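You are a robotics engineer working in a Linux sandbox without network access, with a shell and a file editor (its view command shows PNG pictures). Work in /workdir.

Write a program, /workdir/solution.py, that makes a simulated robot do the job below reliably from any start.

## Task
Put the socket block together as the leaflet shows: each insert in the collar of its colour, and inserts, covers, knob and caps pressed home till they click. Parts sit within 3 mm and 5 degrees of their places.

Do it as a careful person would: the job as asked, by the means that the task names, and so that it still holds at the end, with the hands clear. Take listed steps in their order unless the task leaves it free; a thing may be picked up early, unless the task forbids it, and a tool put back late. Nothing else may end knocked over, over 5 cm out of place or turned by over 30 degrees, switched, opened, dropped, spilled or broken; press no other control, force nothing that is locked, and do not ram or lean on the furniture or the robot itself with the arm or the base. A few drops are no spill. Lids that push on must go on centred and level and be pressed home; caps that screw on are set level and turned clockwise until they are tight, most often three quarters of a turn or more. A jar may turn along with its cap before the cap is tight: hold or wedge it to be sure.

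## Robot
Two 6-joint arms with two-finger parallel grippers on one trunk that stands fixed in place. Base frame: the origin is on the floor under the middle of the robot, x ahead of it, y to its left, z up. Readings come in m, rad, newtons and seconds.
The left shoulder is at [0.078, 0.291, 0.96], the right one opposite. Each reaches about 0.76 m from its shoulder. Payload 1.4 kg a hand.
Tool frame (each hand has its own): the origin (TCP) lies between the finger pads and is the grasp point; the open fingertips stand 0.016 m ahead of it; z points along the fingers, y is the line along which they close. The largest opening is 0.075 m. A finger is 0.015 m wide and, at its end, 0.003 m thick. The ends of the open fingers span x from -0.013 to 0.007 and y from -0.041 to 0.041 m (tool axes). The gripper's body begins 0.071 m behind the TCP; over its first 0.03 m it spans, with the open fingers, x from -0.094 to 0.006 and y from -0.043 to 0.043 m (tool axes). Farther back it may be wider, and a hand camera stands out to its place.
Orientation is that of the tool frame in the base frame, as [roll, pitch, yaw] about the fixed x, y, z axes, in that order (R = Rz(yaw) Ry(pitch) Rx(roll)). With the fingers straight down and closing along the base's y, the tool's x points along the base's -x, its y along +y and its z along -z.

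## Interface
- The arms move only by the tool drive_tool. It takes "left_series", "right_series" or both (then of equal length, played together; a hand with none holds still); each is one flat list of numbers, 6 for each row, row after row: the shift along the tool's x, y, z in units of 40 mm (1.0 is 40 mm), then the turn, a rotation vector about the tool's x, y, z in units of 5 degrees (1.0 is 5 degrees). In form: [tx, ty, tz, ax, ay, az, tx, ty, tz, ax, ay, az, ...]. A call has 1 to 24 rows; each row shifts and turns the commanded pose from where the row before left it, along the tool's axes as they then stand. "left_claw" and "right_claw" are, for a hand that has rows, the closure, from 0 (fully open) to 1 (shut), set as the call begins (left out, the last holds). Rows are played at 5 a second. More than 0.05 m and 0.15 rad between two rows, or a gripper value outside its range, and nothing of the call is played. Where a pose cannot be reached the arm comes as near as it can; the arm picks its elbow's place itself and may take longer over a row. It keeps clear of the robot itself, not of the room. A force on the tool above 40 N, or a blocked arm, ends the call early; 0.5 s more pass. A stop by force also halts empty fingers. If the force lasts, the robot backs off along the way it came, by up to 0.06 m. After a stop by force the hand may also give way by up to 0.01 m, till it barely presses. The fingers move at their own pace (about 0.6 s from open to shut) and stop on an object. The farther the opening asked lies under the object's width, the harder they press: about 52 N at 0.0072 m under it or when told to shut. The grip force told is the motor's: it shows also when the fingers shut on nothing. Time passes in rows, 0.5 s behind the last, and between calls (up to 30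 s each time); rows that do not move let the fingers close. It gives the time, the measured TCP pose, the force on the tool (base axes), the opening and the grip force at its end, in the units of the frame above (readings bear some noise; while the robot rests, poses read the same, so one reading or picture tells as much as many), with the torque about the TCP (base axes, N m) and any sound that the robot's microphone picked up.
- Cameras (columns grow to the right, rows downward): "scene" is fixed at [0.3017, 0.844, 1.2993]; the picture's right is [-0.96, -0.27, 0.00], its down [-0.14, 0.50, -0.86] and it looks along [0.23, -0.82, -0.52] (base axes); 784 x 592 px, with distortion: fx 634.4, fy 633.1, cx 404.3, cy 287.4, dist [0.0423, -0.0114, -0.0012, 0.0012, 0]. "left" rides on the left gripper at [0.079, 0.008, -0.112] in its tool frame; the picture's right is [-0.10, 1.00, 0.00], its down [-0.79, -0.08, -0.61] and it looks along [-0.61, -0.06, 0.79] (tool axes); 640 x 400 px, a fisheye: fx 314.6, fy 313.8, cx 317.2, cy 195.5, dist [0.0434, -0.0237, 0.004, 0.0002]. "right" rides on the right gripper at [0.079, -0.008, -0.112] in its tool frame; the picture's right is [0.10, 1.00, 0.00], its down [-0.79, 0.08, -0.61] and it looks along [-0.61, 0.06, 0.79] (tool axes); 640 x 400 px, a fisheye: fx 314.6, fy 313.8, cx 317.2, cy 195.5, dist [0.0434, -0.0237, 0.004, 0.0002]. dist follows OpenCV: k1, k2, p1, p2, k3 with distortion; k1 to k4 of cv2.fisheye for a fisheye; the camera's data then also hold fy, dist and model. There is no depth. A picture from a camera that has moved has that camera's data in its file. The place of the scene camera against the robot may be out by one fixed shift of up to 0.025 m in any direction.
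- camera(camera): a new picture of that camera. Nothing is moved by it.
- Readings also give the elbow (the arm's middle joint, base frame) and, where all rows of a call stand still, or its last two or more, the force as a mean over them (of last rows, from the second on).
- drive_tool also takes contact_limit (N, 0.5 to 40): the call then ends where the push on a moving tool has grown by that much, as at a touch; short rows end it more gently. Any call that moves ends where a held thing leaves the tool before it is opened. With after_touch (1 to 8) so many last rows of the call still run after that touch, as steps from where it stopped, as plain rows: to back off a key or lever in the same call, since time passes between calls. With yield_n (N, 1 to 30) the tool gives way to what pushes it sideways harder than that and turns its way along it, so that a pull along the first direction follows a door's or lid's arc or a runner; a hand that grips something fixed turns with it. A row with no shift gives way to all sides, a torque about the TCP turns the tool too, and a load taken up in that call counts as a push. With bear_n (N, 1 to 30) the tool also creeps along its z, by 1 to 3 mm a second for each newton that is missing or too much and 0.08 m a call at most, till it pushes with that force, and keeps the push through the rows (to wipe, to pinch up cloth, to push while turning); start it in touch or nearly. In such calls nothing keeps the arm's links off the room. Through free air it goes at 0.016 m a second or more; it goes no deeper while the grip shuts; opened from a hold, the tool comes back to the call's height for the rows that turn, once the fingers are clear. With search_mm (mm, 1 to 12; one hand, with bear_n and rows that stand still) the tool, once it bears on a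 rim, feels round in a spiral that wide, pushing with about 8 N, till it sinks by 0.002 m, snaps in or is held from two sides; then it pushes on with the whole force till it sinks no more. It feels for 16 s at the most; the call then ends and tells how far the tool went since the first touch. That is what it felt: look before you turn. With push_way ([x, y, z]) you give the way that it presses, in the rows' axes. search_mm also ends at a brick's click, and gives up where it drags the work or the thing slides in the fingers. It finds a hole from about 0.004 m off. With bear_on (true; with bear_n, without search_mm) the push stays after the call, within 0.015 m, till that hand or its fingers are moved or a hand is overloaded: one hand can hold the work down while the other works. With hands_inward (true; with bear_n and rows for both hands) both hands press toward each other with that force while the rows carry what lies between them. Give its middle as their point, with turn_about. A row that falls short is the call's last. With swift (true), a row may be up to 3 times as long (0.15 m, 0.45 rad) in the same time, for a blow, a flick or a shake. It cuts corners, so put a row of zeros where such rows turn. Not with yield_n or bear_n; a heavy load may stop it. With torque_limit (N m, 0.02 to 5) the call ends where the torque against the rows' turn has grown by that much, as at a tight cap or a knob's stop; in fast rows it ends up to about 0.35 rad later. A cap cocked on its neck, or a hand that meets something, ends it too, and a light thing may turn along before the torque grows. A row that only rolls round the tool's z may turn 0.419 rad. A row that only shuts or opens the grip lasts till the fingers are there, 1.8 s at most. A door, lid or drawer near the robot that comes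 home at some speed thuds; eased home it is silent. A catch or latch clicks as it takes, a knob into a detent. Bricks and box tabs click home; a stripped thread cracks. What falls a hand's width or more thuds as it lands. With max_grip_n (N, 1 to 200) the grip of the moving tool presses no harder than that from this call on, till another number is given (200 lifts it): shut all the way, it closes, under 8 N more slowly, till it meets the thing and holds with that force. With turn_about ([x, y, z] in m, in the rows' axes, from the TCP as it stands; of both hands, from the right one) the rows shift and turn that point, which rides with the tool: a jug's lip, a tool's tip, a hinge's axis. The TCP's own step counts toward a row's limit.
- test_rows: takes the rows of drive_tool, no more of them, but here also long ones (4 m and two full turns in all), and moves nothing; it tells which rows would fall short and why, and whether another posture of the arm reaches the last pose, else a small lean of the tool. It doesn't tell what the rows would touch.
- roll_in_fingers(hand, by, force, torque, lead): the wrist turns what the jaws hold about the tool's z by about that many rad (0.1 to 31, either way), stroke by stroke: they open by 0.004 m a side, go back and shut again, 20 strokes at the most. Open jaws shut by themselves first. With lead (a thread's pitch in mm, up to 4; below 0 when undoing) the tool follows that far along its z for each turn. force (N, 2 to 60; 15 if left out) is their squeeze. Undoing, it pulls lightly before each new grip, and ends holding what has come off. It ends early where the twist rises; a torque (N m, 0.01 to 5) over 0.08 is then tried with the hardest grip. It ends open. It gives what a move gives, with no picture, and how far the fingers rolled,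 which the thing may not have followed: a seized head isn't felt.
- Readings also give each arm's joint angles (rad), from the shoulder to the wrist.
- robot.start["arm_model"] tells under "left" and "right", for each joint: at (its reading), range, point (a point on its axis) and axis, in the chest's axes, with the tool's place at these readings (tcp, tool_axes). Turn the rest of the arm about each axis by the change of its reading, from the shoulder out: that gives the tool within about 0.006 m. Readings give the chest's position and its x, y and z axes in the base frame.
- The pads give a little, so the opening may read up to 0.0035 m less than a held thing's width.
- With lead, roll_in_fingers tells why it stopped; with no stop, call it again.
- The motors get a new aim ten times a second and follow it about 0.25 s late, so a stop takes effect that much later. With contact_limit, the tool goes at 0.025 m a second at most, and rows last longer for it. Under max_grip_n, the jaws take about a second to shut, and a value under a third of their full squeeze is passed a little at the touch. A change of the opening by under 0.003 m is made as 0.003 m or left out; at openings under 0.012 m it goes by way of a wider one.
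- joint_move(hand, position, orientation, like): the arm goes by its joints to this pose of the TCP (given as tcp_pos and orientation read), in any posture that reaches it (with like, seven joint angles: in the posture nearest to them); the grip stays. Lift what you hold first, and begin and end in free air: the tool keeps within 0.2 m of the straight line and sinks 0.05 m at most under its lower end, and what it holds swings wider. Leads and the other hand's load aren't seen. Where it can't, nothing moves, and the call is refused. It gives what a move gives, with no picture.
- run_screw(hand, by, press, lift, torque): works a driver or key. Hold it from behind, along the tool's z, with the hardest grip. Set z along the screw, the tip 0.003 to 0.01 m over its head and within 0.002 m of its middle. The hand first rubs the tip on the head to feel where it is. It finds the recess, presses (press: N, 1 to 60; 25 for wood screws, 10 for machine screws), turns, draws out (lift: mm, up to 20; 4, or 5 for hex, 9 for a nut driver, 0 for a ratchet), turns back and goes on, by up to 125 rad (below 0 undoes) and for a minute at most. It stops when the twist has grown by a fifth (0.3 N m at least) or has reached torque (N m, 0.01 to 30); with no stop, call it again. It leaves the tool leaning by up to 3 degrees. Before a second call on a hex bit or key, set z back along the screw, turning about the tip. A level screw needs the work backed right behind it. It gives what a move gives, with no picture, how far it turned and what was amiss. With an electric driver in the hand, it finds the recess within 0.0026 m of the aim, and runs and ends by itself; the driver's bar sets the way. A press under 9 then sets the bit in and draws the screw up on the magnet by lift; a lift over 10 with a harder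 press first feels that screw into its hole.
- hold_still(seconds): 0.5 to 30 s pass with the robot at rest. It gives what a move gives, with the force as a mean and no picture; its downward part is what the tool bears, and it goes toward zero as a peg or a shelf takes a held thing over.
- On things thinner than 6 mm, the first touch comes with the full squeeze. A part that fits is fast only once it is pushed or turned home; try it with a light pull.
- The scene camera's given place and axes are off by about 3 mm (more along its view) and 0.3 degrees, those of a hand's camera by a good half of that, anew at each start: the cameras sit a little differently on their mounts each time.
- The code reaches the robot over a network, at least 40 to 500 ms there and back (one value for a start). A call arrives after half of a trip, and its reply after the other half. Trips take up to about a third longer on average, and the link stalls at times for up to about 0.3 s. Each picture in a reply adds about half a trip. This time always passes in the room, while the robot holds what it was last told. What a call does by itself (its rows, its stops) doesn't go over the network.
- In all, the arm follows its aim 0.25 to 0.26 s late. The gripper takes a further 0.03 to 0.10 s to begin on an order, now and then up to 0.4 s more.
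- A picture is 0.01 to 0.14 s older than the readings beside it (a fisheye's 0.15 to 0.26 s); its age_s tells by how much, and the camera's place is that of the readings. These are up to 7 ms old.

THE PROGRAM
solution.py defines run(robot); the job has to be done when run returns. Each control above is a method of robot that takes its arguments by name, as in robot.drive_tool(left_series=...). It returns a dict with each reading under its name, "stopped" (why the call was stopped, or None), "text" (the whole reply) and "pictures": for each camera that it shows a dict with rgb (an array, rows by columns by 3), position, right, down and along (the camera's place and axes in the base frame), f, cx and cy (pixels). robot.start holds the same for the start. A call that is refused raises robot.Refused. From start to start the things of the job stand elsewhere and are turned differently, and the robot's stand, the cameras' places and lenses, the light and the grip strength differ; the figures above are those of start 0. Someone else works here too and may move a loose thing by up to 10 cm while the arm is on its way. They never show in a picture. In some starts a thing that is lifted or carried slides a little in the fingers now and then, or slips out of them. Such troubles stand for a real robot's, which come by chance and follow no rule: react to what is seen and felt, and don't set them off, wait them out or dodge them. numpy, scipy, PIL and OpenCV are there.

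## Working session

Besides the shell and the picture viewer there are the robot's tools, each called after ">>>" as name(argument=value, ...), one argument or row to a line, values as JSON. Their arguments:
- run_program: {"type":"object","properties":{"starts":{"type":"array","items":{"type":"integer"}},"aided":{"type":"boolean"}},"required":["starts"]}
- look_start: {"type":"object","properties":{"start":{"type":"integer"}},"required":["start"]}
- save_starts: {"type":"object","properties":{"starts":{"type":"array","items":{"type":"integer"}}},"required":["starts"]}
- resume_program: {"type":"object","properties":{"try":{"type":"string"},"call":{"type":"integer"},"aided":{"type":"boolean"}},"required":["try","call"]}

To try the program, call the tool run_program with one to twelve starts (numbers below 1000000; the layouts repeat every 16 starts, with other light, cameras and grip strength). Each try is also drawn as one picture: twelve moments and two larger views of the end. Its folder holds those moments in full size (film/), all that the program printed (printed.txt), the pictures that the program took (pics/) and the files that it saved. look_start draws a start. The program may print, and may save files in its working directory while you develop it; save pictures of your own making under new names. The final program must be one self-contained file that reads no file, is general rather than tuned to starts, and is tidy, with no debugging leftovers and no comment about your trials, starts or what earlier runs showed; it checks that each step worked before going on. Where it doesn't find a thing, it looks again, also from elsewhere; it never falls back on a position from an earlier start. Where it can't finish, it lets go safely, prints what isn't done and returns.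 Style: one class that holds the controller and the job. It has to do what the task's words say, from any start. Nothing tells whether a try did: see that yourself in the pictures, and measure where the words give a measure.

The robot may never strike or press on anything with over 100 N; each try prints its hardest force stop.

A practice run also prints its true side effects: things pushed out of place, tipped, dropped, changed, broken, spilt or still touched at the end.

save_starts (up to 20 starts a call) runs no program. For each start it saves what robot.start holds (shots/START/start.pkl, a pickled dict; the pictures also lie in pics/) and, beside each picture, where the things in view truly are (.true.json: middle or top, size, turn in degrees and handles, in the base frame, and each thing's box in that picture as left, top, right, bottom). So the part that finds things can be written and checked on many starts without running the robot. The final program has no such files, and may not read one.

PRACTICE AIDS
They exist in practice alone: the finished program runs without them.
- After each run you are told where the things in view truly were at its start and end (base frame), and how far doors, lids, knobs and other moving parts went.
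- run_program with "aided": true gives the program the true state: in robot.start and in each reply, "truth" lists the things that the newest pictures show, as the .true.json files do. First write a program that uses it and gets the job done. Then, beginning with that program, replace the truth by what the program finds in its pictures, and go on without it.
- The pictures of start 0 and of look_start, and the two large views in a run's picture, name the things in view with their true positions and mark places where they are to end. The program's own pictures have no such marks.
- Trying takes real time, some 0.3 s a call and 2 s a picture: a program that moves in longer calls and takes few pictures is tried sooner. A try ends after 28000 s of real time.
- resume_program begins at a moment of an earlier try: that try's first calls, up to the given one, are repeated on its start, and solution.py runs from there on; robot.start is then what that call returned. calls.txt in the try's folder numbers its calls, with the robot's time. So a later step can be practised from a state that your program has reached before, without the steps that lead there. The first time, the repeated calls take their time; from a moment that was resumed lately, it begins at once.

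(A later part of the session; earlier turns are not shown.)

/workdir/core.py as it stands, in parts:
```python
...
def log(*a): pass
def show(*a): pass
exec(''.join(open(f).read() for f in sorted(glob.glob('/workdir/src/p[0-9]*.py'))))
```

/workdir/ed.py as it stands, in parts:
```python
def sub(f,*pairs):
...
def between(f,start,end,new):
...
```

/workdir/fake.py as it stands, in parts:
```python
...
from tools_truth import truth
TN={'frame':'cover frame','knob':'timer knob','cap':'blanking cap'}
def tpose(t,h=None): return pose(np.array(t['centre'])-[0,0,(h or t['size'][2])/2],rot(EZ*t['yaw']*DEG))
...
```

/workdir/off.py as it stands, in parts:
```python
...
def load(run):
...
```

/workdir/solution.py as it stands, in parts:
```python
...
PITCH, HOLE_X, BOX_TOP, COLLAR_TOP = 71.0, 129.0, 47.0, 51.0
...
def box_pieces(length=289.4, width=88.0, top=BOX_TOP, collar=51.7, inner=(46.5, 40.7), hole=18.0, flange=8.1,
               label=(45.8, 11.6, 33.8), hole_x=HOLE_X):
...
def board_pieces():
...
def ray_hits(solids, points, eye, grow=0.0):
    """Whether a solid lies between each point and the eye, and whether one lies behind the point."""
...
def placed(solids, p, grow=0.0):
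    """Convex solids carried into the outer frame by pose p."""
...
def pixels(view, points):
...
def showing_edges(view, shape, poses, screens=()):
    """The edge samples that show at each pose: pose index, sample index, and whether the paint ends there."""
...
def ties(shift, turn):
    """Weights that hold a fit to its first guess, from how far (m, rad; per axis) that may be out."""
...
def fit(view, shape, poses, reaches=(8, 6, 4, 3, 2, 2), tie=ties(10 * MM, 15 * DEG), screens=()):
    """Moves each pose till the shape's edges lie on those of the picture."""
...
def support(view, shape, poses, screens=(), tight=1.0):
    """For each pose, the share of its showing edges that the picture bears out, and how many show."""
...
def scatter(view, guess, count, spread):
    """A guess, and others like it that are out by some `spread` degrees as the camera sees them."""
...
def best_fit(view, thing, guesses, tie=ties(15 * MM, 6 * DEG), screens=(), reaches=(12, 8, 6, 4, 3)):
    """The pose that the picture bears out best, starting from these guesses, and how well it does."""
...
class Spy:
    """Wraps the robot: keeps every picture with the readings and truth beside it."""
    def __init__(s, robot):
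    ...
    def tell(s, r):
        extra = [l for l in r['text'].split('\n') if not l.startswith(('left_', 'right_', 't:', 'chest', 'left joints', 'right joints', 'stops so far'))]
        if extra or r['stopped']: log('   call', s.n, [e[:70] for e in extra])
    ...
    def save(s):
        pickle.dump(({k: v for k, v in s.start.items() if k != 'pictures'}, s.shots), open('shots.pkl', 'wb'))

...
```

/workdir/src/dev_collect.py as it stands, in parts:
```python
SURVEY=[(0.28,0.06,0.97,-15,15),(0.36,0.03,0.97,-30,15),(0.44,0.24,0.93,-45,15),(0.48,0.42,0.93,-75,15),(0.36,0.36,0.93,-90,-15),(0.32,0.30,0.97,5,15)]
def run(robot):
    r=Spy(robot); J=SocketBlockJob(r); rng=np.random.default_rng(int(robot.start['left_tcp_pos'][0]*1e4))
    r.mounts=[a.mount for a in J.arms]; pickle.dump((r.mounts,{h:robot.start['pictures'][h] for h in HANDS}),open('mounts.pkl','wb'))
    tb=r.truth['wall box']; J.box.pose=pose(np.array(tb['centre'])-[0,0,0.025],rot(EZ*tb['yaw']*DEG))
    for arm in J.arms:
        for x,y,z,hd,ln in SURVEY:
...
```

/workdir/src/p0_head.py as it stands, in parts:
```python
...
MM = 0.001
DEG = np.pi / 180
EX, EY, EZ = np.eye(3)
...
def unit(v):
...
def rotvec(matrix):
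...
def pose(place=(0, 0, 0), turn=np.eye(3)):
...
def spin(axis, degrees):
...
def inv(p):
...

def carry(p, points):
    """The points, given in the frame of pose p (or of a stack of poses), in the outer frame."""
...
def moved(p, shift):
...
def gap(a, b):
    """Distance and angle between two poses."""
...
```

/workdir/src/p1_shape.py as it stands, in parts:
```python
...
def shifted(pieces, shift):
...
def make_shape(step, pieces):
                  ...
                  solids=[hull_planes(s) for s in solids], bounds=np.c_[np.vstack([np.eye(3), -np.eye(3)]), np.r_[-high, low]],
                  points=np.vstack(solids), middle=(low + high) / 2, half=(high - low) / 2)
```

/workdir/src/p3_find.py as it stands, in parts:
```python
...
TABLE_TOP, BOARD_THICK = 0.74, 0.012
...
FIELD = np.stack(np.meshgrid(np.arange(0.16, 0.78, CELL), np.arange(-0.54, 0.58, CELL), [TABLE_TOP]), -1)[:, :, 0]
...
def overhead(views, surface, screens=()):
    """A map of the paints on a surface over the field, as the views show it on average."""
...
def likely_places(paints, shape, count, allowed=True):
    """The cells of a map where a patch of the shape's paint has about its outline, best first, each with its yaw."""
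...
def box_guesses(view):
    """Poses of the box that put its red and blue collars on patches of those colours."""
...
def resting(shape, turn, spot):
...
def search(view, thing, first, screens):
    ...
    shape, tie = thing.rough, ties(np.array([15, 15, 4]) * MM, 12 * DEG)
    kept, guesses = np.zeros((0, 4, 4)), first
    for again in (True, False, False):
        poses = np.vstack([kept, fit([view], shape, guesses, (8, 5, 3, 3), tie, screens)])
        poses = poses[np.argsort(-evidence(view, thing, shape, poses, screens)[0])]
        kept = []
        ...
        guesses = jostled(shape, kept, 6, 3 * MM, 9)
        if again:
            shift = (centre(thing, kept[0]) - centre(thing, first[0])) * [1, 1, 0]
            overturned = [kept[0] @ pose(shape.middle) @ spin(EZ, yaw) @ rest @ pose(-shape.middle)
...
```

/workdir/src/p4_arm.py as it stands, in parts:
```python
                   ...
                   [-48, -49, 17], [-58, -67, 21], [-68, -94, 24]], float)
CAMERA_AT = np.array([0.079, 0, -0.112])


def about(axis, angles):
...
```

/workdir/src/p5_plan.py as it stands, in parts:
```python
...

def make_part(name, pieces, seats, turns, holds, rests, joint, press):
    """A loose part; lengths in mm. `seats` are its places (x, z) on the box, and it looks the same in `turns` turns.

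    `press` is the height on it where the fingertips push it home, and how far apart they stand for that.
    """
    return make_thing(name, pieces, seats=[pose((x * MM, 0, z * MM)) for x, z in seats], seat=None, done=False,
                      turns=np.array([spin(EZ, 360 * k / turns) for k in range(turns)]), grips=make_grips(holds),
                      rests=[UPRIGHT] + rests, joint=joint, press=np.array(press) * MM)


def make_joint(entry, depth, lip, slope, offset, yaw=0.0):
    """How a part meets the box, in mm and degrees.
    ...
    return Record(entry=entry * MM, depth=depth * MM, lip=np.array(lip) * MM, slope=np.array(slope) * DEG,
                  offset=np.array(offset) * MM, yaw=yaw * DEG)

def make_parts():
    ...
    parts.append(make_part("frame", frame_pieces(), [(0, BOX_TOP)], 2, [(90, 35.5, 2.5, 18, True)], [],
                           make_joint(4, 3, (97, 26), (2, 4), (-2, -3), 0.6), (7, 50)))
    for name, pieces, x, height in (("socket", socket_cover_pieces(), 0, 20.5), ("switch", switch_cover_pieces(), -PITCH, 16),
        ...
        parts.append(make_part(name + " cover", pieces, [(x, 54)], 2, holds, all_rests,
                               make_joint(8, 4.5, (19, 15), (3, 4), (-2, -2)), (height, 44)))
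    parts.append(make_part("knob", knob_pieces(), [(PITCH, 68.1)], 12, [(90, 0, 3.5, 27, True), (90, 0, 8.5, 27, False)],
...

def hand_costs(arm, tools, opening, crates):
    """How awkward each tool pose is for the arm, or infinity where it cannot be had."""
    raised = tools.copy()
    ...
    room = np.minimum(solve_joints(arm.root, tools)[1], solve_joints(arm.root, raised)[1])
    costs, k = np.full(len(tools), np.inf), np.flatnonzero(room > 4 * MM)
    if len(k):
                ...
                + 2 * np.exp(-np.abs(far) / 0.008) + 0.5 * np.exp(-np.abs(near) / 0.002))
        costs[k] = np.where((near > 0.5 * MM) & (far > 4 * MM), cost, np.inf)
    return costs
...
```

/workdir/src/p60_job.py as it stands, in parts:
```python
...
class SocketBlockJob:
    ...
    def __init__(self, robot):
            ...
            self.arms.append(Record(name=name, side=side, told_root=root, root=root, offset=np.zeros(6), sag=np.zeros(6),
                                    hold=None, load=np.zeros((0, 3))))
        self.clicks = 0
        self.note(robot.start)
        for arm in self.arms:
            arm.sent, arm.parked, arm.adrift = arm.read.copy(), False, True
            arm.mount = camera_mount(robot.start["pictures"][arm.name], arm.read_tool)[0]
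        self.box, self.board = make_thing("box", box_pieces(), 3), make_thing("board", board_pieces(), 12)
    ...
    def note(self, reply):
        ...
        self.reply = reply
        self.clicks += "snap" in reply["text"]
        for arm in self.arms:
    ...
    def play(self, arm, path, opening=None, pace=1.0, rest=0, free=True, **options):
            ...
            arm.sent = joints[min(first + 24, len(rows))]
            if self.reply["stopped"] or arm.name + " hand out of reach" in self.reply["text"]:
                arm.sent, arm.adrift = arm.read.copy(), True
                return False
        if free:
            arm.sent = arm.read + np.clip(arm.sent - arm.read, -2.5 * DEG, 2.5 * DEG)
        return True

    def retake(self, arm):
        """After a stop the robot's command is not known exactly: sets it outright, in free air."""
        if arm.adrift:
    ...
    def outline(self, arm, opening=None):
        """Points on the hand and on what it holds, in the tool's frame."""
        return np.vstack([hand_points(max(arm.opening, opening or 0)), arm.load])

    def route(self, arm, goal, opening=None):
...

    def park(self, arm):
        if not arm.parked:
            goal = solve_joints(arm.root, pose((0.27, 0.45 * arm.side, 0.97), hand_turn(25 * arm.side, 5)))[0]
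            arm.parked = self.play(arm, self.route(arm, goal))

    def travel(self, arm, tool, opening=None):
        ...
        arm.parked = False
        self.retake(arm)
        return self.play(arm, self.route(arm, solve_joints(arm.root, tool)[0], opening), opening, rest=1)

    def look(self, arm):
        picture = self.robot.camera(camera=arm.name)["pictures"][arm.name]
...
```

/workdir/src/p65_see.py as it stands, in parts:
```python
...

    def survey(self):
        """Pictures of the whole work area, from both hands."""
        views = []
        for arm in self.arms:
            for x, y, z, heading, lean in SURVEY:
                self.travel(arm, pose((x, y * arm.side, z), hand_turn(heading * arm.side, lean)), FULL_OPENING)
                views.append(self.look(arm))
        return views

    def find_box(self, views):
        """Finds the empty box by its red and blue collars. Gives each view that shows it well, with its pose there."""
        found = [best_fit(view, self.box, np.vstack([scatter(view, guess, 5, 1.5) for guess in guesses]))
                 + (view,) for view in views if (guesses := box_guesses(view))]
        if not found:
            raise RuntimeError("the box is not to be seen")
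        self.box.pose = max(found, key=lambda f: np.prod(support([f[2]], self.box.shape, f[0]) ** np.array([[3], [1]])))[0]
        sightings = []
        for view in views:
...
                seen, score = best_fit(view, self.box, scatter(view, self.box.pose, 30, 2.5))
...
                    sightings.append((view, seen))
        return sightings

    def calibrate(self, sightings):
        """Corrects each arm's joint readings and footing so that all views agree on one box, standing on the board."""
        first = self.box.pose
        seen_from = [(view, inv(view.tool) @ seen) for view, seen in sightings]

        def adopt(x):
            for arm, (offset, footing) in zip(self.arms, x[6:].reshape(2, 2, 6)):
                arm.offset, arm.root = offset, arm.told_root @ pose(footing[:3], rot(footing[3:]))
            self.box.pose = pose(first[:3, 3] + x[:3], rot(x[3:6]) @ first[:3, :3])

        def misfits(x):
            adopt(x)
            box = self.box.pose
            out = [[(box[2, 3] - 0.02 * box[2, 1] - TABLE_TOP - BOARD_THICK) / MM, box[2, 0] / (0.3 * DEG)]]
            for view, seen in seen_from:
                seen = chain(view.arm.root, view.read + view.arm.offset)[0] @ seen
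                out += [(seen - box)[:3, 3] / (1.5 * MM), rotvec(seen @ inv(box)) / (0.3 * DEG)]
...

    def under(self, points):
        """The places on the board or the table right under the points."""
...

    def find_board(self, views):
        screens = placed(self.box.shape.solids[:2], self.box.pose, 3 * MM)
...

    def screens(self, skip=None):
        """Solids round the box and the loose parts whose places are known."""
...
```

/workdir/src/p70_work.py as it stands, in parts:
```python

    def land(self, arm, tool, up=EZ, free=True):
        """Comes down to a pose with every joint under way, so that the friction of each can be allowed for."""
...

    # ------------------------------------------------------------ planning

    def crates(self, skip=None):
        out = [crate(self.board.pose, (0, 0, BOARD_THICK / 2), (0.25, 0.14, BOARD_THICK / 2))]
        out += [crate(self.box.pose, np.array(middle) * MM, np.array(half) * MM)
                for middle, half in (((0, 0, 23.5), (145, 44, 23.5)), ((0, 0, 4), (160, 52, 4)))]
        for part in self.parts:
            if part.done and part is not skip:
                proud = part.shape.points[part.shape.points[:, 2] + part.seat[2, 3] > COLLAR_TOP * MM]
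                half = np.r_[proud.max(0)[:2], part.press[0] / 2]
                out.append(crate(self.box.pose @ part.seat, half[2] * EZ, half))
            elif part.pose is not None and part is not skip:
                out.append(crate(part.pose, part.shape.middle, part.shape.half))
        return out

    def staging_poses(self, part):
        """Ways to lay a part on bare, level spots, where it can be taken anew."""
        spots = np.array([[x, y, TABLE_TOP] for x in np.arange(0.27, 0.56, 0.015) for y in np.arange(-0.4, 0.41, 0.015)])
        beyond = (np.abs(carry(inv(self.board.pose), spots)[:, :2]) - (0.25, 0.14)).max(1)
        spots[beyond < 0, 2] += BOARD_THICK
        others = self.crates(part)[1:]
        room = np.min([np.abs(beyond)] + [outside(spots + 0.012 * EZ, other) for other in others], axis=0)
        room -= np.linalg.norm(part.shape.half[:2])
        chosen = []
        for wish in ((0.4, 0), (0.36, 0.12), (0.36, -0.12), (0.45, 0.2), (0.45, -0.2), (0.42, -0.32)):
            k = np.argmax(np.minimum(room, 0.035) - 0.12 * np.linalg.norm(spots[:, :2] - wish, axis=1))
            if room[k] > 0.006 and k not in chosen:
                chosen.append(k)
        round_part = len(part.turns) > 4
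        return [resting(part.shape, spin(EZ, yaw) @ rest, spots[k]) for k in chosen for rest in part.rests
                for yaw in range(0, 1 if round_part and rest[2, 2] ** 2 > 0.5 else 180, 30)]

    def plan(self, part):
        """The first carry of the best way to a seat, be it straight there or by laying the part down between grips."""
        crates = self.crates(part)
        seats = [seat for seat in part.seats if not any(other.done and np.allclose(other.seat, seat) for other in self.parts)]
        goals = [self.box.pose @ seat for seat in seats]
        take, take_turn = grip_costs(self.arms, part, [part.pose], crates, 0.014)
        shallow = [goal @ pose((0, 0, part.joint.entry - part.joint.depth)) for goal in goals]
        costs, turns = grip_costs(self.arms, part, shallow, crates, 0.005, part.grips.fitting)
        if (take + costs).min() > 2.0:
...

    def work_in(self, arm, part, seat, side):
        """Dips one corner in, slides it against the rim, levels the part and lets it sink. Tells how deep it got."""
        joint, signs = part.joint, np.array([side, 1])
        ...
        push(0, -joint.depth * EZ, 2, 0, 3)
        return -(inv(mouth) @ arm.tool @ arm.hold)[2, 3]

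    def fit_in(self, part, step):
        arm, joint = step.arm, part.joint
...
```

```bash
cd /workdir && cp -r src /tmp/src_bak1 && cat > /tmp/e.py <<'EOF'
from ed import *
# ---- search
sub('p3_find.py','''    kept, guesses = np.zeros((0, 4, 4)), first
    for again in (True, False, False):
        poses = np.vstack([kept, fit([view], shape, guesses, (8, 5, 3, 3), tie, screens)])
''','''    kept, guesses = np.zeros((0, 4, 4)), jostled(shape, first, 2, 6 * MM, 0)
    for wide in (True, False, False):
        poses = np.vstack([kept, fit([view], shape, guesses, (14, 12, 9, 5, 3) if wide else (8, 5, 3, 3), tie, screens)])
''','        if again:\n','        if wide:\n')
# ---- moving
sub('p60_job.py','''hold=None, load=np.zeros((0, 3))))
        self.clicks = 0
''','''part=None))
        self.clicks = self.surveys = 0
''','self.clicks += "snap" in reply["text"]','self.clicks += any("snap" in line for line in reply["text"].splitlines() if line.startswith("heard"))',
'''                arm.sent, arm.adrift = arm.read.copy(), True
                return False
''','''                arm.sent, arm.adrift = arm.read.copy(), True
            if arm.part and arm.opening < 4 * MM:
                part, arm.part = arm.part, None
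                part.pose = resting(part.shape, pose(turn=(arm.tool @ arm.hold)[:3, :3]), self.under(arm.tool[:3, 3], True))
                raise RuntimeError("it slipped out of the fingers")
            if halted:
                return False
''','''            if self.reply["stopped"] or arm.name + " hand out of reach" in self.reply["text"]:
''','''            halted = self.reply["stopped"] or arm.name + " hand out of reach" in self.reply["text"]
            if halted:
''',
'''        return np.vstack([hand_points(max(arm.opening, opening or 0)), arm.load])
''','''        hand = hand_points(max(arm.opening, opening or 0))
        return np.vstack([hand, carry(arm.hold, arm.part.shape.points)]) if arm.part else hand
''',
'''        if not arm.parked:
            goal = solve_joints(arm.root, pose((0.27, 0.45 * arm.side, 0.97), hand_turn(25 * arm.side, 5)))[0]
            arm.parked = self.play(arm, self.route(arm, goal))
''','''        if not arm.parked:
            self.go(arm, pose((0.27, 0.45 * arm.side, 0.97), hand_turn(25 * arm.side, 5)))
            arm.parked = True
''','''    def park(self, arm):
''','''    def go(self, arm, tool, opening=None):
        for _ in range(3):
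            self.retake(arm)
            if self.play(arm, self.route(arm, solve_joints(arm.root, tool)[0], opening), opening, rest=1):
                return
        raise RuntimeError(f"the {arm.name} arm is held up")

    def park(self, arm):
''','''        self.retake(arm)
        return self.play(arm, self.route(arm, solve_joints(arm.root, tool)[0], opening), opening, rest=1)
''','''        self.go(arm, tool, opening)
''')
s=open('src/p70_work.py').read(); i=s.index('    def land('); j=s.index('    # ------------------------------------------------------------ planning')
t=open('src/p60_job.py').read(); k=t.index('    def look(')
look=t[k:]; open('src/p60_job.py','w').write(t[:k]+s[i:j].rstrip()+'\n')
open('/tmp/look.txt','w').write(look)
open('src/p65_see.py','w').write('''
    # ------------------------------------------------------------ looking

'''+look+'''
    def survey(self):
        """Pictures of the whole work area from both hands, each time from somewhat other places."""
        views, other = [], self.surveys % 3
        self.surveys += 1
        for arm in self.arms:
            for x, y, z, heading, lean in SURVEY:
                self.travel(arm, pose((x - 0.015 * other, y * arm.side, z), hand_turn((heading + 10 * other) * arm.side, lean)))
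                views.append(self.look(arm))
        return views

    def peek(self, spot, distance, seen_from, skip=None):
        """A slanting picture of a spot from about that far, from another side than those in `seen_from`."""
        arms = [arm for arm in self.arms if arm.part] or self.arms
        ways = list(itertools.product(range(-135, 136, 15), (-10, 10, 25, 40), (0, 0.03, 0.07)))
        tools = np.array([pose(spot, hand_turn(heading, lean)) @ pose(-CAMERA_AT - (distance + more) * CLEAR_SIGHT)
                          for heading, lean, more in ways])
        sights, crates = unit(carry(tools, CAMERA_AT[None])[:, 0] - spot), self.crates(skip)
        room = clearance(spot + sights[:, None] * np.linspace(0.03, 0.14, 12)[:, None], crates, 0)
        costs = np.array([10 * more + 0.012 * abs(lean - 22) for _, lean, more in ways]) + 2 * np.clip(1 - room / 0.02, 0, 1.5)
        costs += sum(np.exp(8 * (sights @ sight - 1)) for sight in seen_from)
        lowered = pose(-0.012 * EZ) @ tools
        costs = np.array([costs + hand_costs(arm, lowered, arm.opening, crates) + 0.3 * arm.parked for arm in arms])
        if np.isinf(costs.min()):
            raise RuntimeError("no hand gets near enough to look")
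        a, k = np.unravel_index(costs.argmin(), costs.shape)
        seen_from.append(sights[k])
        self.travel(arms[a], tools[k])
        return self.look(arms[a])

    # ------------------------------------------------------------ finding the box and the board

    def find_box(self, views):
        """Finds the empty box by its red and blue collars. Gives each view that shows it well, with its pose there."""
        best, sightings = 0, []
        for view in views:
            if guesses := box_guesses(view):
                seen, score = best_fit(view, self.box, np.vstack([scatter(view, guess, 5, 1.5) for guess in guesses]))
                if (merit := (score - 0.4) * support([view], self.box.shape, seen)[1][0]) > best:
                    self.box.pose, best = seen, merit
        for view in views if best else []:
            if support([view], self.box.shape, self.box.pose)[1][0] > 100:
                seen, score = best_fit(view, self.box, scatter(view, self.box.pose, 30, 2.5))
                if score > 0.5 and support([view], self.box.shape, seen)[1][0] > 150:
                    sightings.append((view, seen))
        return sightings

'''+(lambda o:o[o.index('    def calibrate'):o.index('    def under(')]+o[o.index('    def find_board'):o.index('    def screens')])(open('/tmp/src_bak1/p65_see.py').read())+'''    def get_bearings(self):
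        views = []
        for _ in range(3):
            views += self.survey()
            sightings = self.find_box(views)
            log('sightings', [view.arm.name[0] for view, _ in sightings])  #D
            if all(sum(view.arm is arm for view, _ in sightings) >= 2 for arm in self.arms):
                break
        if not sightings:
            raise RuntimeError("the box is not to be seen")
        self.calibrate(sightings)
        views = [self.aim(view) for view in views]
        self.find_board(views)
        self.find_parts(views, self.parts)

    def held_screens(self, arm):
        return placed(arm.part.shape.solids, arm.tool @ arm.hold, MM) if arm.part else []

    def see_box(self, view):
        """Takes the box's pose from a close picture. If it has gone from its place, looks for it from farther off."""
        screens, tie = self.held_screens(view.arm), ties(8 * MM, 2 * DEG)
        for count, spread, enough in ((8, 1.2, 0.62), (50, 3, 0.47)):
            seen, score = best_fit(view, self.box, scatter(view, self.box.pose, count, spread), tie, screens)
            log('   see box', round(score, 2), (seen - self.box.pose)[:3, 3] * 1000, np.degrees(rotvec(seen @ inv(self.box.pose))))  #D
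            if score > enough:
                self.box.pose = seen
                show(self, view, (self.box.shape, seen, screens))  #D
                return
        show(self, view, (self.box.shape, seen, screens))  #D
        shifts, seen_from = np.linspace(-0.11, 0.11, 11), []
        guesses = [moved(self.box.pose, (x, y, 0)) @ spin(EZ, yaw) for x in shifts for y in shifts for yaw in (-15, 0, 15)]
        for _ in range(3):
            view = self.peek(centre(self.box, self.box.pose), 0.3, seen_from)
            seen, score = best_fit(view, self.box, guesses, screens=self.held_screens(view.arm))
            log('   refind box', round(score, 2), (seen - self.box.pose)[:3, 3] * 1000)  #D
            if score > 0.5:
                self.box.pose = seen
                break
        raise RuntimeError("the box was not where it had been")

    # ------------------------------------------------------------ finding the parts

    def under(self, points, box=False):
        """The places right under the points on the table, the board or, if asked, the box."""
        on_board, on_box = ((np.abs(carry(inv(thing.pose), points)) < thing.shape.half - 3 * MM)[..., :2].all(-1)
                            for thing in (self.board, self.box))
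        heights = TABLE_TOP + np.maximum(BOARD_THICK * on_board, (BOARD_THICK + COLLAR_TOP * MM) * on_box * box)
        return points * [1, 1, 0] + heights.reshape(*points.shape[:-1], 1) * EZ

    def grounded(self, part, seen, eye):
        """A seen pose, moved along the line of sight so that the part neither sinks in nor just hovers."""
        points, sight = carry(seen, part.shape.points), centre(part, seen) - eye
        height = (points - self.under(points))[:, 2].min()
        return moved(seen, -sight / sight[2] * height * (height < 5 * MM))

    def screens(self, skip=None):
        """Solids round the box and the loose parts whose places are known."""
        out = placed(self.box.shape.solids[:2], self.box.pose, MM)
        for part in self.parts:
            if part.pose is not None and part is not skip:
                out += placed([part.shape.bounds], part.pose, MM)
        return out

    def share_out(self, parts, finds):
        """Gives the parts the best of the finds, no two in one place. Tells the scores."""
        scores = []
        for part in parts:
            part.pose = None
        for name, found in sorted(finds, key=lambda find: -find[1].gain * abs(find[1].score)):
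            part = next((part for part in parts if part.name == name and part.pose is None), None)
            taken = [centre(other, self.box.pose @ other.seat if other.done else other.pose)
                     for other in self.parts if other.done or other.pose is not None]
            if part and found.score > 0.24 and all(np.linalg.norm(centre(part, found.pose) - c) > 0.016 for c in taken):
                part.pose = self.grounded(part, found.pose, found.eye)
                scores.append(found.score)
                part.found = found  #D
        return scores

    def find_parts(self, views, wanted, on_box=False):
        """Finds what it can of the wanted parts, the large ones first, so that they can be left out of the search."""
        floor = self.under(FIELD, on_box)
        self.share_out(wanted, [])
        for _, alike in itertools.groupby(sorted(wanted, key=lambda p: -p.shape.half[0]), lambda p: p.shape.half[0]):
            alike, screens, finds = list(alike), self.screens(), []
            paints = overhead(views, floor + alike[0].shape.middle, screens)
            free = ~ray_hits(screens, floor, 100 * EZ)[0]
            places = {part.name: (part, likely_places(paints, part.shape, 8, free)) for part in alike}
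            for rank in range(8):
                finds += [(name, recognise(views, part, lies(part, floor[cell], yaw), screens))
                          for name, (part, ranked) in places.items() for cell, yaw in ranked[rank:rank + 1]]
                if sum(score > 0.36 for score in self.share_out(alike, finds)) == len(alike):
                    break
        log('found', [(part.name, part.pose is not None and round(part.found.score, 2)) for part in wanted])  #D

    def inspect(self, part, seen_from, enough):
        """Looks from close by at where a part is thought to be, and takes over how it lies. Tells whether it is there."""
        middle = centre(part, part.pose)
        view = self.peek(middle, 0.19, seen_from, part)
        foot = np.r_[middle[:2], carry(part.pose, part.shape.points)[:, 2].min()]
        seats = [self.box.pose @ seat for seat in self.free_seats(part)]
        guesses = [part.pose] + [seat for seat in seats if np.linalg.norm(centre(part, seat) - middle) < 0.07]
        found = recognise([view], part, np.vstack([guesses, lies(part, foot, 0)]), self.screens(part))
        show(self, view, (part.shape, found.pose, ())); log('   inspect', round(found.score, 2), (centre(part, found.pose) - middle) * 1000, 'tilt', round(np.degrees(np.arccos(found.pose[2, 2])))); verify(self, part, found.pose)  #D
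        if found.score > enough:
            seen = min(found.pose @ part.looks, key=lambda p: gap(p, part.pose)[1])
            part.pose = self.grounded(part, seen, view.eye)
            part.seat = self.seat_of(part, seen)
        return found.score > enough

    def locate(self, part):
        """Makes sure of how a part lies. If it has gone, looks round its last place, and then everywhere."""
        seen_from, last = [], None
        for turn, enough in enumerate((0.42, 0.36, 0.3, 0.27, 0.24, 0.24)):
            if part.pose is not None:
                last = centre(part, part.pose)
                if self.inspect(part, seen_from, enough):
                    return
            if last is not None and turn % 3 == 0:
                views, wanted = [self.peek(last, 0.3, seen_from, part) for _ in range(2)], [part]
            else:
                views, wanted = self.survey(), [other for other in self.parts if not other.done]
            self.find_parts(views, wanted)
            if part.pose is None:
                self.find_parts(views, [part], on_box=True)
        raise LookupError("it is nowhere to be seen")

    def see_part(self, view, part, spread, screens=()):
        """Takes a part's pose from a close picture, in which it has to be about where it is thought to be."""
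        for count, more, enough in ((12, 0, 0.6), (40, 2, 0.45)):
            seen, score = best_fit(view, part, scatter(view, part.pose, count, spread + more), ties(10 * MM, 4 * DEG), screens)
            shift, turn = np.linalg.norm(centre(part, seen) - centre(part, part.pose)), gap(seen, part.pose)[1]
            log('   see part', round(score, 2), (centre(part, seen) - centre(part, part.pose)) * 1000, round(np.degrees(turn), 1))  #D
            if score > enough and shift < 0.016 and turn < 18 * DEG:
                part.pose = seen
                show(self, view, (part.shape, seen, screens)); verify(self, part, seen)  #D
                return
        show(self, view, (part.shape, seen, screens))  #D
        raise RuntimeError("it was not where it had been")

    def see_held(self, view, screens=()):
        """Finds how the part sits in the fingers, which fix it along their closing line only."""
        arm, part = view.arm, view.arm.part
        axes, held = np.kron(np.eye(2), arm.tool[:3, :3]), arm.tool @ arm.hold
        tie = axes @ ties(np.array([6, 0.15, 6]) * MM, np.array([0.25, 8, 0.25]) * DEG) @ axes.T
        guesses = [arm.tool @ pose((x, 0, z)) @ arm.hold for x in (0, -3 * MM, 3 * MM) for z in (0, -3 * MM, 3 * MM)]
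        seen, score = best_fit(view, part, guesses, tie, screens, (8, 6, 4, 3))
        if score < 0.6:
            guesses = [arm.tool @ pose(PAD + (x, 0, z)) @ spin(EY, turn) @ pose(-PAD) @ arm.hold
                       for x in np.linspace(-0.012, 0.012, 5) for z in np.linspace(-0.006, 0.012, 4) for turn in range(-36, 37, 12)]
            other, better = best_fit(view, part, guesses, tie, screens)
            log('   wide held', round(score, 2), round(better, 2))  #D
            seen, score = (other, better) if better > score + 0.04 else (seen, score)
        log('   see held', round(score, 2), (centre(part, seen) - centre(part, held)) @ arm.tool[:3, :3] * 1000, np.degrees(rotvec(inv(arm.tool) @ seen @ inv(arm.hold))))  #D
        arm.hold = inv(arm.tool) @ seen
        show(self, view, (part.shape, seen, screens)); verify(self, part, seen)  #D
        return score > 0.4
''')
work=s[s.index('    def work_in'):s.index('    def fit_in')]
open('src/p70_work.py','w').write('''
    # ------------------------------------------------------------ planning

    def crates(self, skip=None):
        """All that stands on the table, as obstacles."""
        out = [crate(thing.pose, (low + high) / 2, (high - low) / 2)
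               for thing, count in ((self.board, None), (self.box, 2)) for low, high in thing.shape.extents[:count]]
        for part in self.parts:
            if part.done:
                proud = part.shape.points[part.shape.points[:, 2] + part.seat[2, 3] > COLLAR_TOP * MM]
                half = np.r_[proud.max(0)[:2], part.press[0] / 2]
                out.append(crate(self.box.pose @ part.seat, half[2] * EZ, half))
            elif part.pose is not None and part is not skip:
                out.append(crate(part.pose, part.shape.middle, part.shape.half))
        return out

    def free_seats(self, part):
        return [seat for seat in part.seats if not any(other.done and np.allclose(other.seat, seat) for other in self.parts)]

    def seat_of(self, part, p):
        """The seat that a part at this pose is well into, if any."""
        for seat in self.free_seats(part):
            off = inv(self.box.pose @ seat) @ p
            square = len(part.turns) > 4 or abs(off[0, 0]) > np.cos(6 * DEG)
            log('   seat off', off[:3, 3] * 1000, np.degrees(rotvec(off))) if np.linalg.norm(off[:3, 3]) < 0.05 else 0  #D
            if (square and off[2, 2] > np.cos(part.joint.askew) and np.linalg.norm(off[:2, 3]) < 3.5 * MM
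                    and -5 * MM < off[2, 3] < part.joint.entry - 0.5 * part.joint.depth):
                return seat
        return None

    def staging_poses(self, part):
        """Ways to lay a part on bare spots of the board, where it can be taken anew."""
        local = np.stack(np.meshgrid(np.arange(-0.24, 0.25, 0.01), np.arange(-0.13, 0.14, 0.01), [BOARD_THICK]), -1).reshape(-1, 3)
        spots, radius = carry(self.board.pose, local), np.linalg.norm(part.shape.half[:2])
        room = np.min([outside(spots + 0.008 * EZ, other) for other in self.crates(part)[1:]], axis=0) - radius
        room = np.minimum(room, 2 * ((self.board.shape.half - np.abs(local))[:, :2].min(1) - radius))
        chosen = set()
        for wish in ((0.38, 0), (0.34, 0.1), (0.34, -0.1), (0.44, 0.2), (0.44, -0.2), (0.38, -0.32)):
            k = np.argmax(np.minimum(room, 0.035) - 0.12 * np.linalg.norm(spots[:, :2] - wish, axis=1))
            chosen |= {k} if room[k] > 3 * MM else set()
        round_part = len(part.turns) > 4
        poses = [resting(part.shape, spin(EZ, yaw) @ rest, spots[k]) for k in chosen for rest in part.rests
                 for yaw in range(0, 1 if round_part and rest[2, 2] ** 2 > 0.5 else 180, 30)]
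        return poses + [part.taken_from] * (not poses and part.taken_from is not None)

    def prospects(self, part, staged):
        """Where a part may be carried: for each goal its seat (if it is one), the pose, and the cost of going on from
        there; and for each arm and grip the least cost of getting the part into a seat."""
        crates, seats = self.crates(part), self.free_seats(part)
        goals = [self.box.pose @ seat @ pose((0, 0, part.joint.entry - part.joint.depth)) for seat in seats]
        direct = ahead = grip_costs(self.arms, part, goals, crates, 0.005, part.grips.fitting)[0].min(0)
        stages, onward = self.staging_poses(part) if staged else [], []
        if stages:
            put = grip_costs(self.arms, part, stages, crates, 0.016)[0]
            for _ in range(3):
                onward = (put + ahead).min(1) + 1
                ahead = np.minimum(direct, (put + onward[:, None]).min(0))
        return list(zip(seats + [None] * len(stages), goals + stages, np.r_[np.zeros(len(seats)), onward])), ahead

    def choose_grip(self, part):
        """The arm and grip that begin the best way to a seat, be it straight there or by laying the part down between."""
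        take, turns = grip_costs(self.arms, part, [part.pose], self.crates(part), 0.016)
        for staged in (False, True):
            costs = take[0] + self.prospects(part, staged)[1]
            if costs.min() < 1.8:
                break
        way = costs.argmin()
        log('plan', part.name, round(take.min(), 2), round(take[0, way], 2), round(costs[way], 2))  #D
        if np.isinf(costs[way]):
            raise RuntimeError("no grip takes it to its place")
        a, g = divmod(way, len(part.grips.tool))
        return self.arms[a], part.turns[turns[0, way]] @ part.grips.tool[g], part.grips.width[g], part.grips.fitting[g]

    def choose_goal(self, arm, part):
        """The seat, or else the place to lay it down, that is best for a part as it is held."""
        for staged in (False, True):
            seats, goals, onward = zip(*self.prospects(part, staged)[0])
            tools = (np.array(goals)[:, None] @ inv_each(arm.hold @ part.turns)).reshape(-1, 4, 4)
            costs = np.zeros((len(goals), len(part.turns))) + np.minimum(onward, 50)[:, None]
            for spare, which in ((0.005, [seat is not None for seat in seats]), (0.016, [seat is None for seat in seats])):
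                rows = np.repeat(which, len(part.turns))
                costs.ravel()[rows] += hand_costs(arm, tools[rows], arm.opening + spare, self.crates(part), 2 * MM)
            costs[[seat is not None and not arm.fitting for seat in seats]] = np.inf
            if costs.min() < 1.6:
                break
        k, turn = np.unravel_index(costs.argmin(), costs.shape)
        log('   goal', 'stage' if seats[k] is None else 'seat', round(costs.min(), 2), goals[k][:3, 3] * 1000)  #D
        if np.isinf(costs.min()):
            return None, part.taken_from
        arm.hold = arm.hold @ part.turns[turn]
        return seats[k], goals[k]

    # ------------------------------------------------------------ taking and laying down

    def pick(self, part):
        arm, take, width, arm_fitting = self.choose_grip(part)
        opening, up = min(width + 0.018, FULL_OPENING), way_up(part.pose @ take)
        log('   arm', arm.name, 'width', width, 'lean', round(np.degrees(np.arccos(-(part.pose @ take)[2, 2]))), 'fitting', arm_fitting)  #D
        self.travel(arm, moved(part.pose @ take, 0.04 * up), opening)
        self.see_part(self.look(arm), part, 1.2)
        self.land(arm, moved(part.pose @ take, 0.018 * up))
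        self.see_part(self.look(arm), part, 0.4)
        for slack in (1, 1.2, 1.4, 1.7, 2, 2.5, 0):
            if not slack:
                self.rise(arm, 0.04 * up)
                raise RuntimeError("the fingers do not get round it")
            miss = self.land(arm, part.pose @ take, up)
            log('   land', miss * 1000)  #D
            if np.linalg.norm(miss / [2, 2, 1.2]) < slack * MM:
                break
        self.play(arm, [], opening=0, rest=4)
        log('   closed', round(arm.opening * 1000, 1), width * 1000)  #D
        if not -5 * MM < arm.opening - width < 2 * MM:
            self.play(arm, [], opening=opening, rest=3)
            self.rise(arm, 0.04 * up)
            raise RuntimeError("the fingers missed it")
        arm.part, arm.hold, arm.fitting = part, inv(take), arm_fitting
        part.taken_from, part.pose = part.pose, None
        self.rise(arm, 0.045 * EZ)
        arm.fitting &= self.see_held(self.look(arm))

    def release(self, arm, spare):
        self.ease(arm, arm.q + arm.sag, 2)
        part, arm.part = arm.part, None
        part.pose = arm.tool @ arm.hold
        self.play(arm, [], opening=arm.opening + spare, rest=3)
        self.rise(arm, 0.035 * way_up(arm.tool))

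    def lay_down(self, arm, goal):
        """Lowers the held part till it is borne, and lets go."""
        self.travel(arm, moved(goal @ inv(arm.hold), 0.025 * EZ))
        self.see_held(self.look(arm))
        for depth in np.arange(0, 0.021, 0.004):
            if self.land(arm, moved(goal @ inv(arm.hold), -depth * EZ), free=False)[2] < -4 * MM:
                break
        self.release(arm, 0.016)

    # ------------------------------------------------------------ fitting

'''+work.replace(' Tells how deep it got.','').replace("        return -(inv(mouth) @ arm.tool @ arm.hold)[2, 3]\n","")+'''    def box_screens(self):
        return placed(self.box.shape.solids, self.box.pose, -0.5 * MM)

    def fit_in(self, arm, part, seat):
        """Sets the held part into its seat, and lets go once the picture shows that it is in."""
        def above(height):
            return self.box.pose @ seat @ pose((0, 0, part.joint.entry + height)) @ inv(arm.hold)

        self.travel(arm, above(0.03))
        view = self.look(arm)
        self.see_held(view)
        self.see_box(view)
        for side in (1, -1, 1)[:2 if len(part.looks) > len(part.turns) else 3]:
            if not np.isfinite(hand_costs(arm, above(-part.joint.depth)[None], arm.opening, self.crates(part), 4 * MM)[0]):
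                raise RuntimeError("it has shifted in the fingers")
            self.land(arm, above(0.016))
            view = self.look(arm)
            self.see_held(view)
            self.see_box(view)
            self.work_in(arm, part, seat, side)
            view = self.look(arm)
            self.see_box(view)
            self.see_held(view, self.box_screens())
            if self.seat_of(part, arm.tool @ arm.hold) is not None or self.clicks > part.clicks:
                part.seat = seat
                return self.release(arm, 0.007)
            self.rise(arm, 0.025 * EZ)
        if len(part.looks) > len(part.turns):
            arm.hold = arm.hold @ part.looks[1]
        arm.fitting = len(part.looks) > len(part.turns) and part.misses % 3 < 2
        part.misses += 1
        raise RuntimeError("it would not go in")

    def press_home(self, part):
        """Checks that the part sits in its seat, and pushes with the fingertips, harder and harder, till it clicks."""
        (height, opening), seat, part.seat = part.press, part.seat, None
        ways = np.array([seat @ pose((0, 0, height + 3 * MM), hand_turn(heading, lean)) @ pose(-TIP)
                         for heading in (0, 90, 180, 270) for lean in range(10, 56, 5)])
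        costs = np.array([hand_costs(arm, self.box.pose @ ways, opening, self.crates(part)) + 0.3 * arm.parked for arm in self.arms])
        if np.isinf(costs.min()):
            raise RuntimeError("no hand can press it")
        a, k = np.unravel_index(costs.argmin(), costs.shape)
        arm = self.arms[a]
        log('   press', arm.name, k, round(costs.min(), 2))  #D
        self.travel(arm, moved(self.box.pose @ ways[k], 0.03 * EZ), opening)
        view = self.look(arm)
        self.see_box(view)
        part.pose = self.box.pose @ seat @ pose((0, 0, 2 * MM))
        self.see_part(view, part, 0.4, self.box_screens())
        if self.seat_of(part, part.pose) is None and self.clicks == part.clicks:
            raise RuntimeError("it does not sit in its place")
        if part.joint.clicks:
            self.push(arm, part, self.box.pose @ ways[k])
            if self.clicks == part.clicks:
                part.presses += 1
                raise RuntimeError("it did not click")
        part.seat = seat

    def push(self, arm, part, tool):
        up, tip = self.box.pose[:3, 2], carry(tool, TIP[None])[0]
        self.land(arm, moved(tool, 0.004 * up))
        for depth in (0.002, 0.005):
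            self.land(arm, moved(tool, -depth * up), free=False)
        def tell(*a): log('      tip', *a, (carry(arm.tool, TIP[None])[0] - tip) @ self.box.pose[:3, :3] * 1000, self.clicks)  #D
        touch = self.bearing(arm, tool, -4 * up, tip)
        self.ease(arm, touch, 2)
        tell()  #D
        for force in (14, 20, 24, 28, 32, 36):
            push = self.bearing(arm, tool, -force * up, tip)
            played = self.play(arm, [touch + share * (push - touch) for share in (0.3, 0.6, 0.85, 1, 1, 1, 0.6, 0.3, 0)], free=False)
            tell(force)  #D
            if self.clicks > part.clicks or not played:
                break
        self.ease(arm, arm.q + arm.sag, 2)
        self.rise(arm, 0.035 * EZ)

    # ------------------------------------------------------------ the job

    def advance(self, part):
        """Does the next thing that a part needs, from whatever state it is in."""
        holder = next((arm for arm in self.arms if arm.part), None)
        if holder:
            seat, goal = self.choose_goal(holder, part)
            self.lay_down(holder, goal) if seat is None else self.fit_in(holder, part, seat)
        elif part.seat is not None:
            self.press_home(part)
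            part.done, part.pose = True, None
            box = make_thing("box", self.box.pieces + shifted(part.pieces, part.seat[:3, 3]), 3)
            box.pose, self.box = self.box.pose, box
        else:
            self.locate(part)
            if part.seat is None or part.presses % 3 == 2:
                part.seat, part.presses = None, 0
                self.pick(part)

    def put_on(self, part):
        part.clicks, troubles = self.clicks, []
        log('PART', part.name, self.robot.n); self.robot.tag = part.name  #D
        for _ in range(40):
            try:
                self.advance(part)
            except RuntimeError as trouble:
                log('TROUBLE', trouble, self.robot.n)  #D
                troubles.append(trouble)
                if len(troubles) > 12:
                    raise
            checkpoint(self)  #D
            if part.done:
                return
        raise RuntimeError("it does not get to its place")

    def finish(self):
        """Lays down what is still held, and takes the hands away."""
        for arm in self.arms:
            try:
                if arm.part:
                    arm.fitting = False
                    self.lay_down(arm, self.choose_goal(arm, arm.part)[1])
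                self.park(arm)
            except (RuntimeError, self.robot.Refused) as trouble:
                print(f"The {arm.name} hand could not be cleared: {trouble}.")

    def run(self):
        try:
            self.get_bearings()
            checkpoint(self)  #D
            for part in self.parts:
                self.put_on(part)
        except (RuntimeError, LookupError, self.robot.Refused) as trouble:
            print(f"Stopped, as {trouble}. Not put on:", ", ".join(part.name for part in self.parts if not part.done))
        self.finish()
''')
open('src/z_main.py','w').write('''

def run(robot):
    SocketBlockJob(robot).run()
''')
sub('p0_head.py','def carry(','''def inv_each(poses):
    return np.linalg.inv(poses)


def carry(''')
sub('p1_shape.py','''                  points=np.vstack(solids), ''','''                  extents=[(s.min(0), s.max(0)) for s in solids], points=np.vstack(solids), ''')
sub('p4_arm.py','CAMERA_AT = np.array([0.079, 0, -0.112])\n','CAMERA_AT = np.array([0.079, 0, -0.112])\nCLEAR_SIGHT = unit(np.array([-0.36, 0, 0.93]))  # a way from the camera that the fingers are not in\n')
sub('p5_plan.py','def make_part(name, pieces, seats, turns, holds, rests, joint, press):','def make_part(name, pieces, seats, turns, holds, rests, joint, press, looks=None):',
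'''and it looks the same in `turns` turns.

    `press` is''','''and it fits them in `turns` turns.

    It looks the same from above in `looks` turns, if those are more. `press` is''',
'''    return make_thing(name, pieces, seats=[pose((x * MM, 0, z * MM)) for x, z in seats], seat=None, done=False,
                      turns=np.array([spin(EZ, 360 * k / turns) for k in range(turns)]), grips=make_grips(holds),
                      rests=[UPRIGHT] + rests, joint=joint, press=np.array(press) * MM)
''','''    turns, looks = (np.array([spin(EZ, 360 * k / count) for k in range(count)]) for count in (turns, looks or turns))
    return make_thing(name, pieces, seats=[pose((x * MM, 0, z * MM)) for x, z in seats], turns=turns, looks=looks,
                      grips=make_grips(holds), rests=[UPRIGHT] + rests, joint=joint, press=np.array(press) * MM,
                      seat=None, taken_from=None, done=False, misses=0, presses=0)
''','def make_joint(entry, depth, lip, slope, offset, yaw=0.0):','def make_joint(entry, depth, lip, slope, offset, yaw=0.0, askew=8.0, clicks=True):',
'yaw=yaw * DEG)','yaw=yaw * DEG, askew=askew * DEG, clicks=clicks)','(-2, -3), 0.6), (7, 50)','(-2, -3), 0.6, 2.0, False), (7, 66)',
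'(-2, -2)), (height, 44)))','(-2, -2)), (height, 44), 4 if name == "timer" else 2))',
'def hand_costs(arm, tools, opening, crates):','def hand_costs(arm, tools, opening, crates, slack=0.0):',
'''or infinity where it cannot be had."""''','''or infinity where it cannot be had even with some slack."""''','room > 4 * MM)','room + slack > 4 * MM)',
'(near > 0.5 * MM) & (far > 4 * MM)','(near + slack > 0.5 * MM) & (far + slack > 4 * MM)')
EOF
PYTHONPATH=. python3 /tmp/e.py
cat > src/dev_base.py <<'EOF'


import pickle, time
np.set_printoptions(precision=1, suppress=True, linewidth=200, floatmode='fixed')
LOG = open('dev.log', 'w')
def log(*a): print(*a, file=LOG, flush=True)
TN={'frame':'cover frame','knob':'timer knob','cap':'blanking cap'}
class Spy:
    """Wraps the robot: keeps every picture with the readings and truth beside it."""
    def __init__(s, robot):
        s.r = robot; s.start = robot.start; s.Refused = robot.Refused; s.last = robot.start; s.shots = []; s.tag = ''; s.n = 0; s.now = None
    def drive_tool(s, **k):
        s.n += 1; r = s.last = s.r.drive_tool(**k)
        s.tell(r); return r
    def joint_move(s, **k):
        s.n += 1; r = s.last = s.r.joint_move(**k); s.tell(r); return r
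    def tell(s, r):
        extra = [l for l in r['text'].split('\n') if not l.startswith(('left_', 'right_', 't:', 'chest', 'left joints', 'right joints', 'stops so far'))]
        if extra or r['stopped']: log('   call', s.n, [e[:110] for e in extra])
    def camera(s, camera):
        s.n += 1; r = s.r.camera(camera=camera); p = dict(r['pictures'][camera]); s.now = r.get('truth')
        p['rgb'] = cv2.imencode('.png', p['rgb'])[1]
        s.shots.append(dict(n=s.n, tag=s.tag, hand=camera, pic=p, read={k: v for k, v in s.last.items() if k.startswith(camera + '_') or k == 't'}, truth=r.get('truth')))
        return r
    def save(s):
        pickle.dump(({k: v for k, v in s.start.items() if k != 'pictures'}, s.shots), open('shots.pkl', 'wb'))
def show(J,v,*items):
    if not hasattr(J.robot,'shots'): return
    J.robot.shots[-1].setdefault('extra',[]).append(dict(cam=pose(v.eye,v.axes),poses=[it[1] for it in items],tool=[a.tool for a in J.arms],
        dots=[pixels(v,carry(p,shape.at[showing_edges(v,shape,p[None],screens)[1]])) for shape,p,screens in items],screens=[it[2] for it in items],box=J.box.pose))
    log('   pic',J.robot.n)
def verify(J,part,p):
    c=[t for t in (J.robot.now or []) if t['name']==TN.get(part.name,part.name)]
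    if c:
        m=centre(part,p); t=min(c,key=lambda t:np.linalg.norm(m-t['centre']))
        log('      truth',(m-t['centre'])*1000,'tilt',round(np.degrees(np.arccos(np.clip(p[2,2],-1,1)))),t['tilt'],'yaw',round((np.degrees(np.arctan2(p[1,0],p[0,0]))-t['yaw']+90)%180-90))
def checkpoint(J):
    log('   cp', J.robot.n, 't', J.reply['t'], 'cpu', round(time.process_time()))
    keep=('pose','seat','taken_from','done','misses','presses','clicks')
    pickle.dump(dict(arms=[{**vars(a),'part':a.part and [p is a.part for p in J.parts].index(True)} for a in J.arms],parts=[{k:v for k,v in vars(p).items() if k in keep} for p in J.parts],
        box=J.box.pose,board=J.board.pose,clicks=J.clicks,surveys=J.surveys),open(f'cp_{J.robot.n}.pkl','wb'))
def restore(r,path):
    S=pickle.load(open(path,'rb')); J=SocketBlockJob.__new__(SocketBlockJob); J.robot=r; r.n=int(path.split('_')[-1][:-4])
    J.parts=make_parts(); pieces=box_pieces()
    for p,d in zip(J.parts,S['parts']):
        vars(p).update(d)
        if p.done: pieces+=shifted(p.pieces,p.seat[:3,3])
    J.arms=[Record(**{**d,'part':None if d['part'] is None else J.parts[d['part']]}) for d in S['arms']]
    J.box,J.board=make_thing('box',pieces,3),make_thing('board',board_pieces(),12); J.box.pose,J.board.pose,J.surveys=S['box'],S['board'],S['surveys']; J.clicks=0
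    if 'left_tcp_pos' in r.start: J.note(r.start)
    J.clicks=S['clicks']
    return J
RESUME=None
def run(robot):
    r=Spy(robot)
    try:
        if RESUME is None: J=SocketBlockJob(r); J.run()
        else:
            J=restore(r,RESUME)
            for p in [p for p in J.parts if not p.done][:RESUME_PARTS]: J.put_on(p)
            J.finish()
        log('END',[p.name for p in J.parts if not p.done],r.n,J.reply['t'])
    finally: r.save()
EOF
cat > build.sh <<'EOF'
#!/bin/bash
# build.sh dev [checkpoint.pkl nparts] | build.sh final
cd /workdir
if [ "$1" = final ]; then cat src/p[0-9]*.py src/z_main.py | grep -v '#D$' > solution.py
else cat src/p[0-9]*.py src/dev_base.py > solution.py; [ -n "$2" ] && echo "RESUME='$(realpath $2)'; RESUME_PARTS=${3:-10}" >> solution.py; fi
python3 -m py_compile solution.py
EOF
mkdir -p src/old; mv src/dev_e*.py src/dev_id.py src/dev_collect.py src/old/; sed -i 's/^def show(\*a): pass/def show(*a): pass\ndef verify(*a): pass/' core.py; ./build.sh dev; python3 -m pyflakes solution.py 2>&1 | head; wc -l solution.py
```

```text
python3.13: No module named pyflakes
1641 solution.py
```

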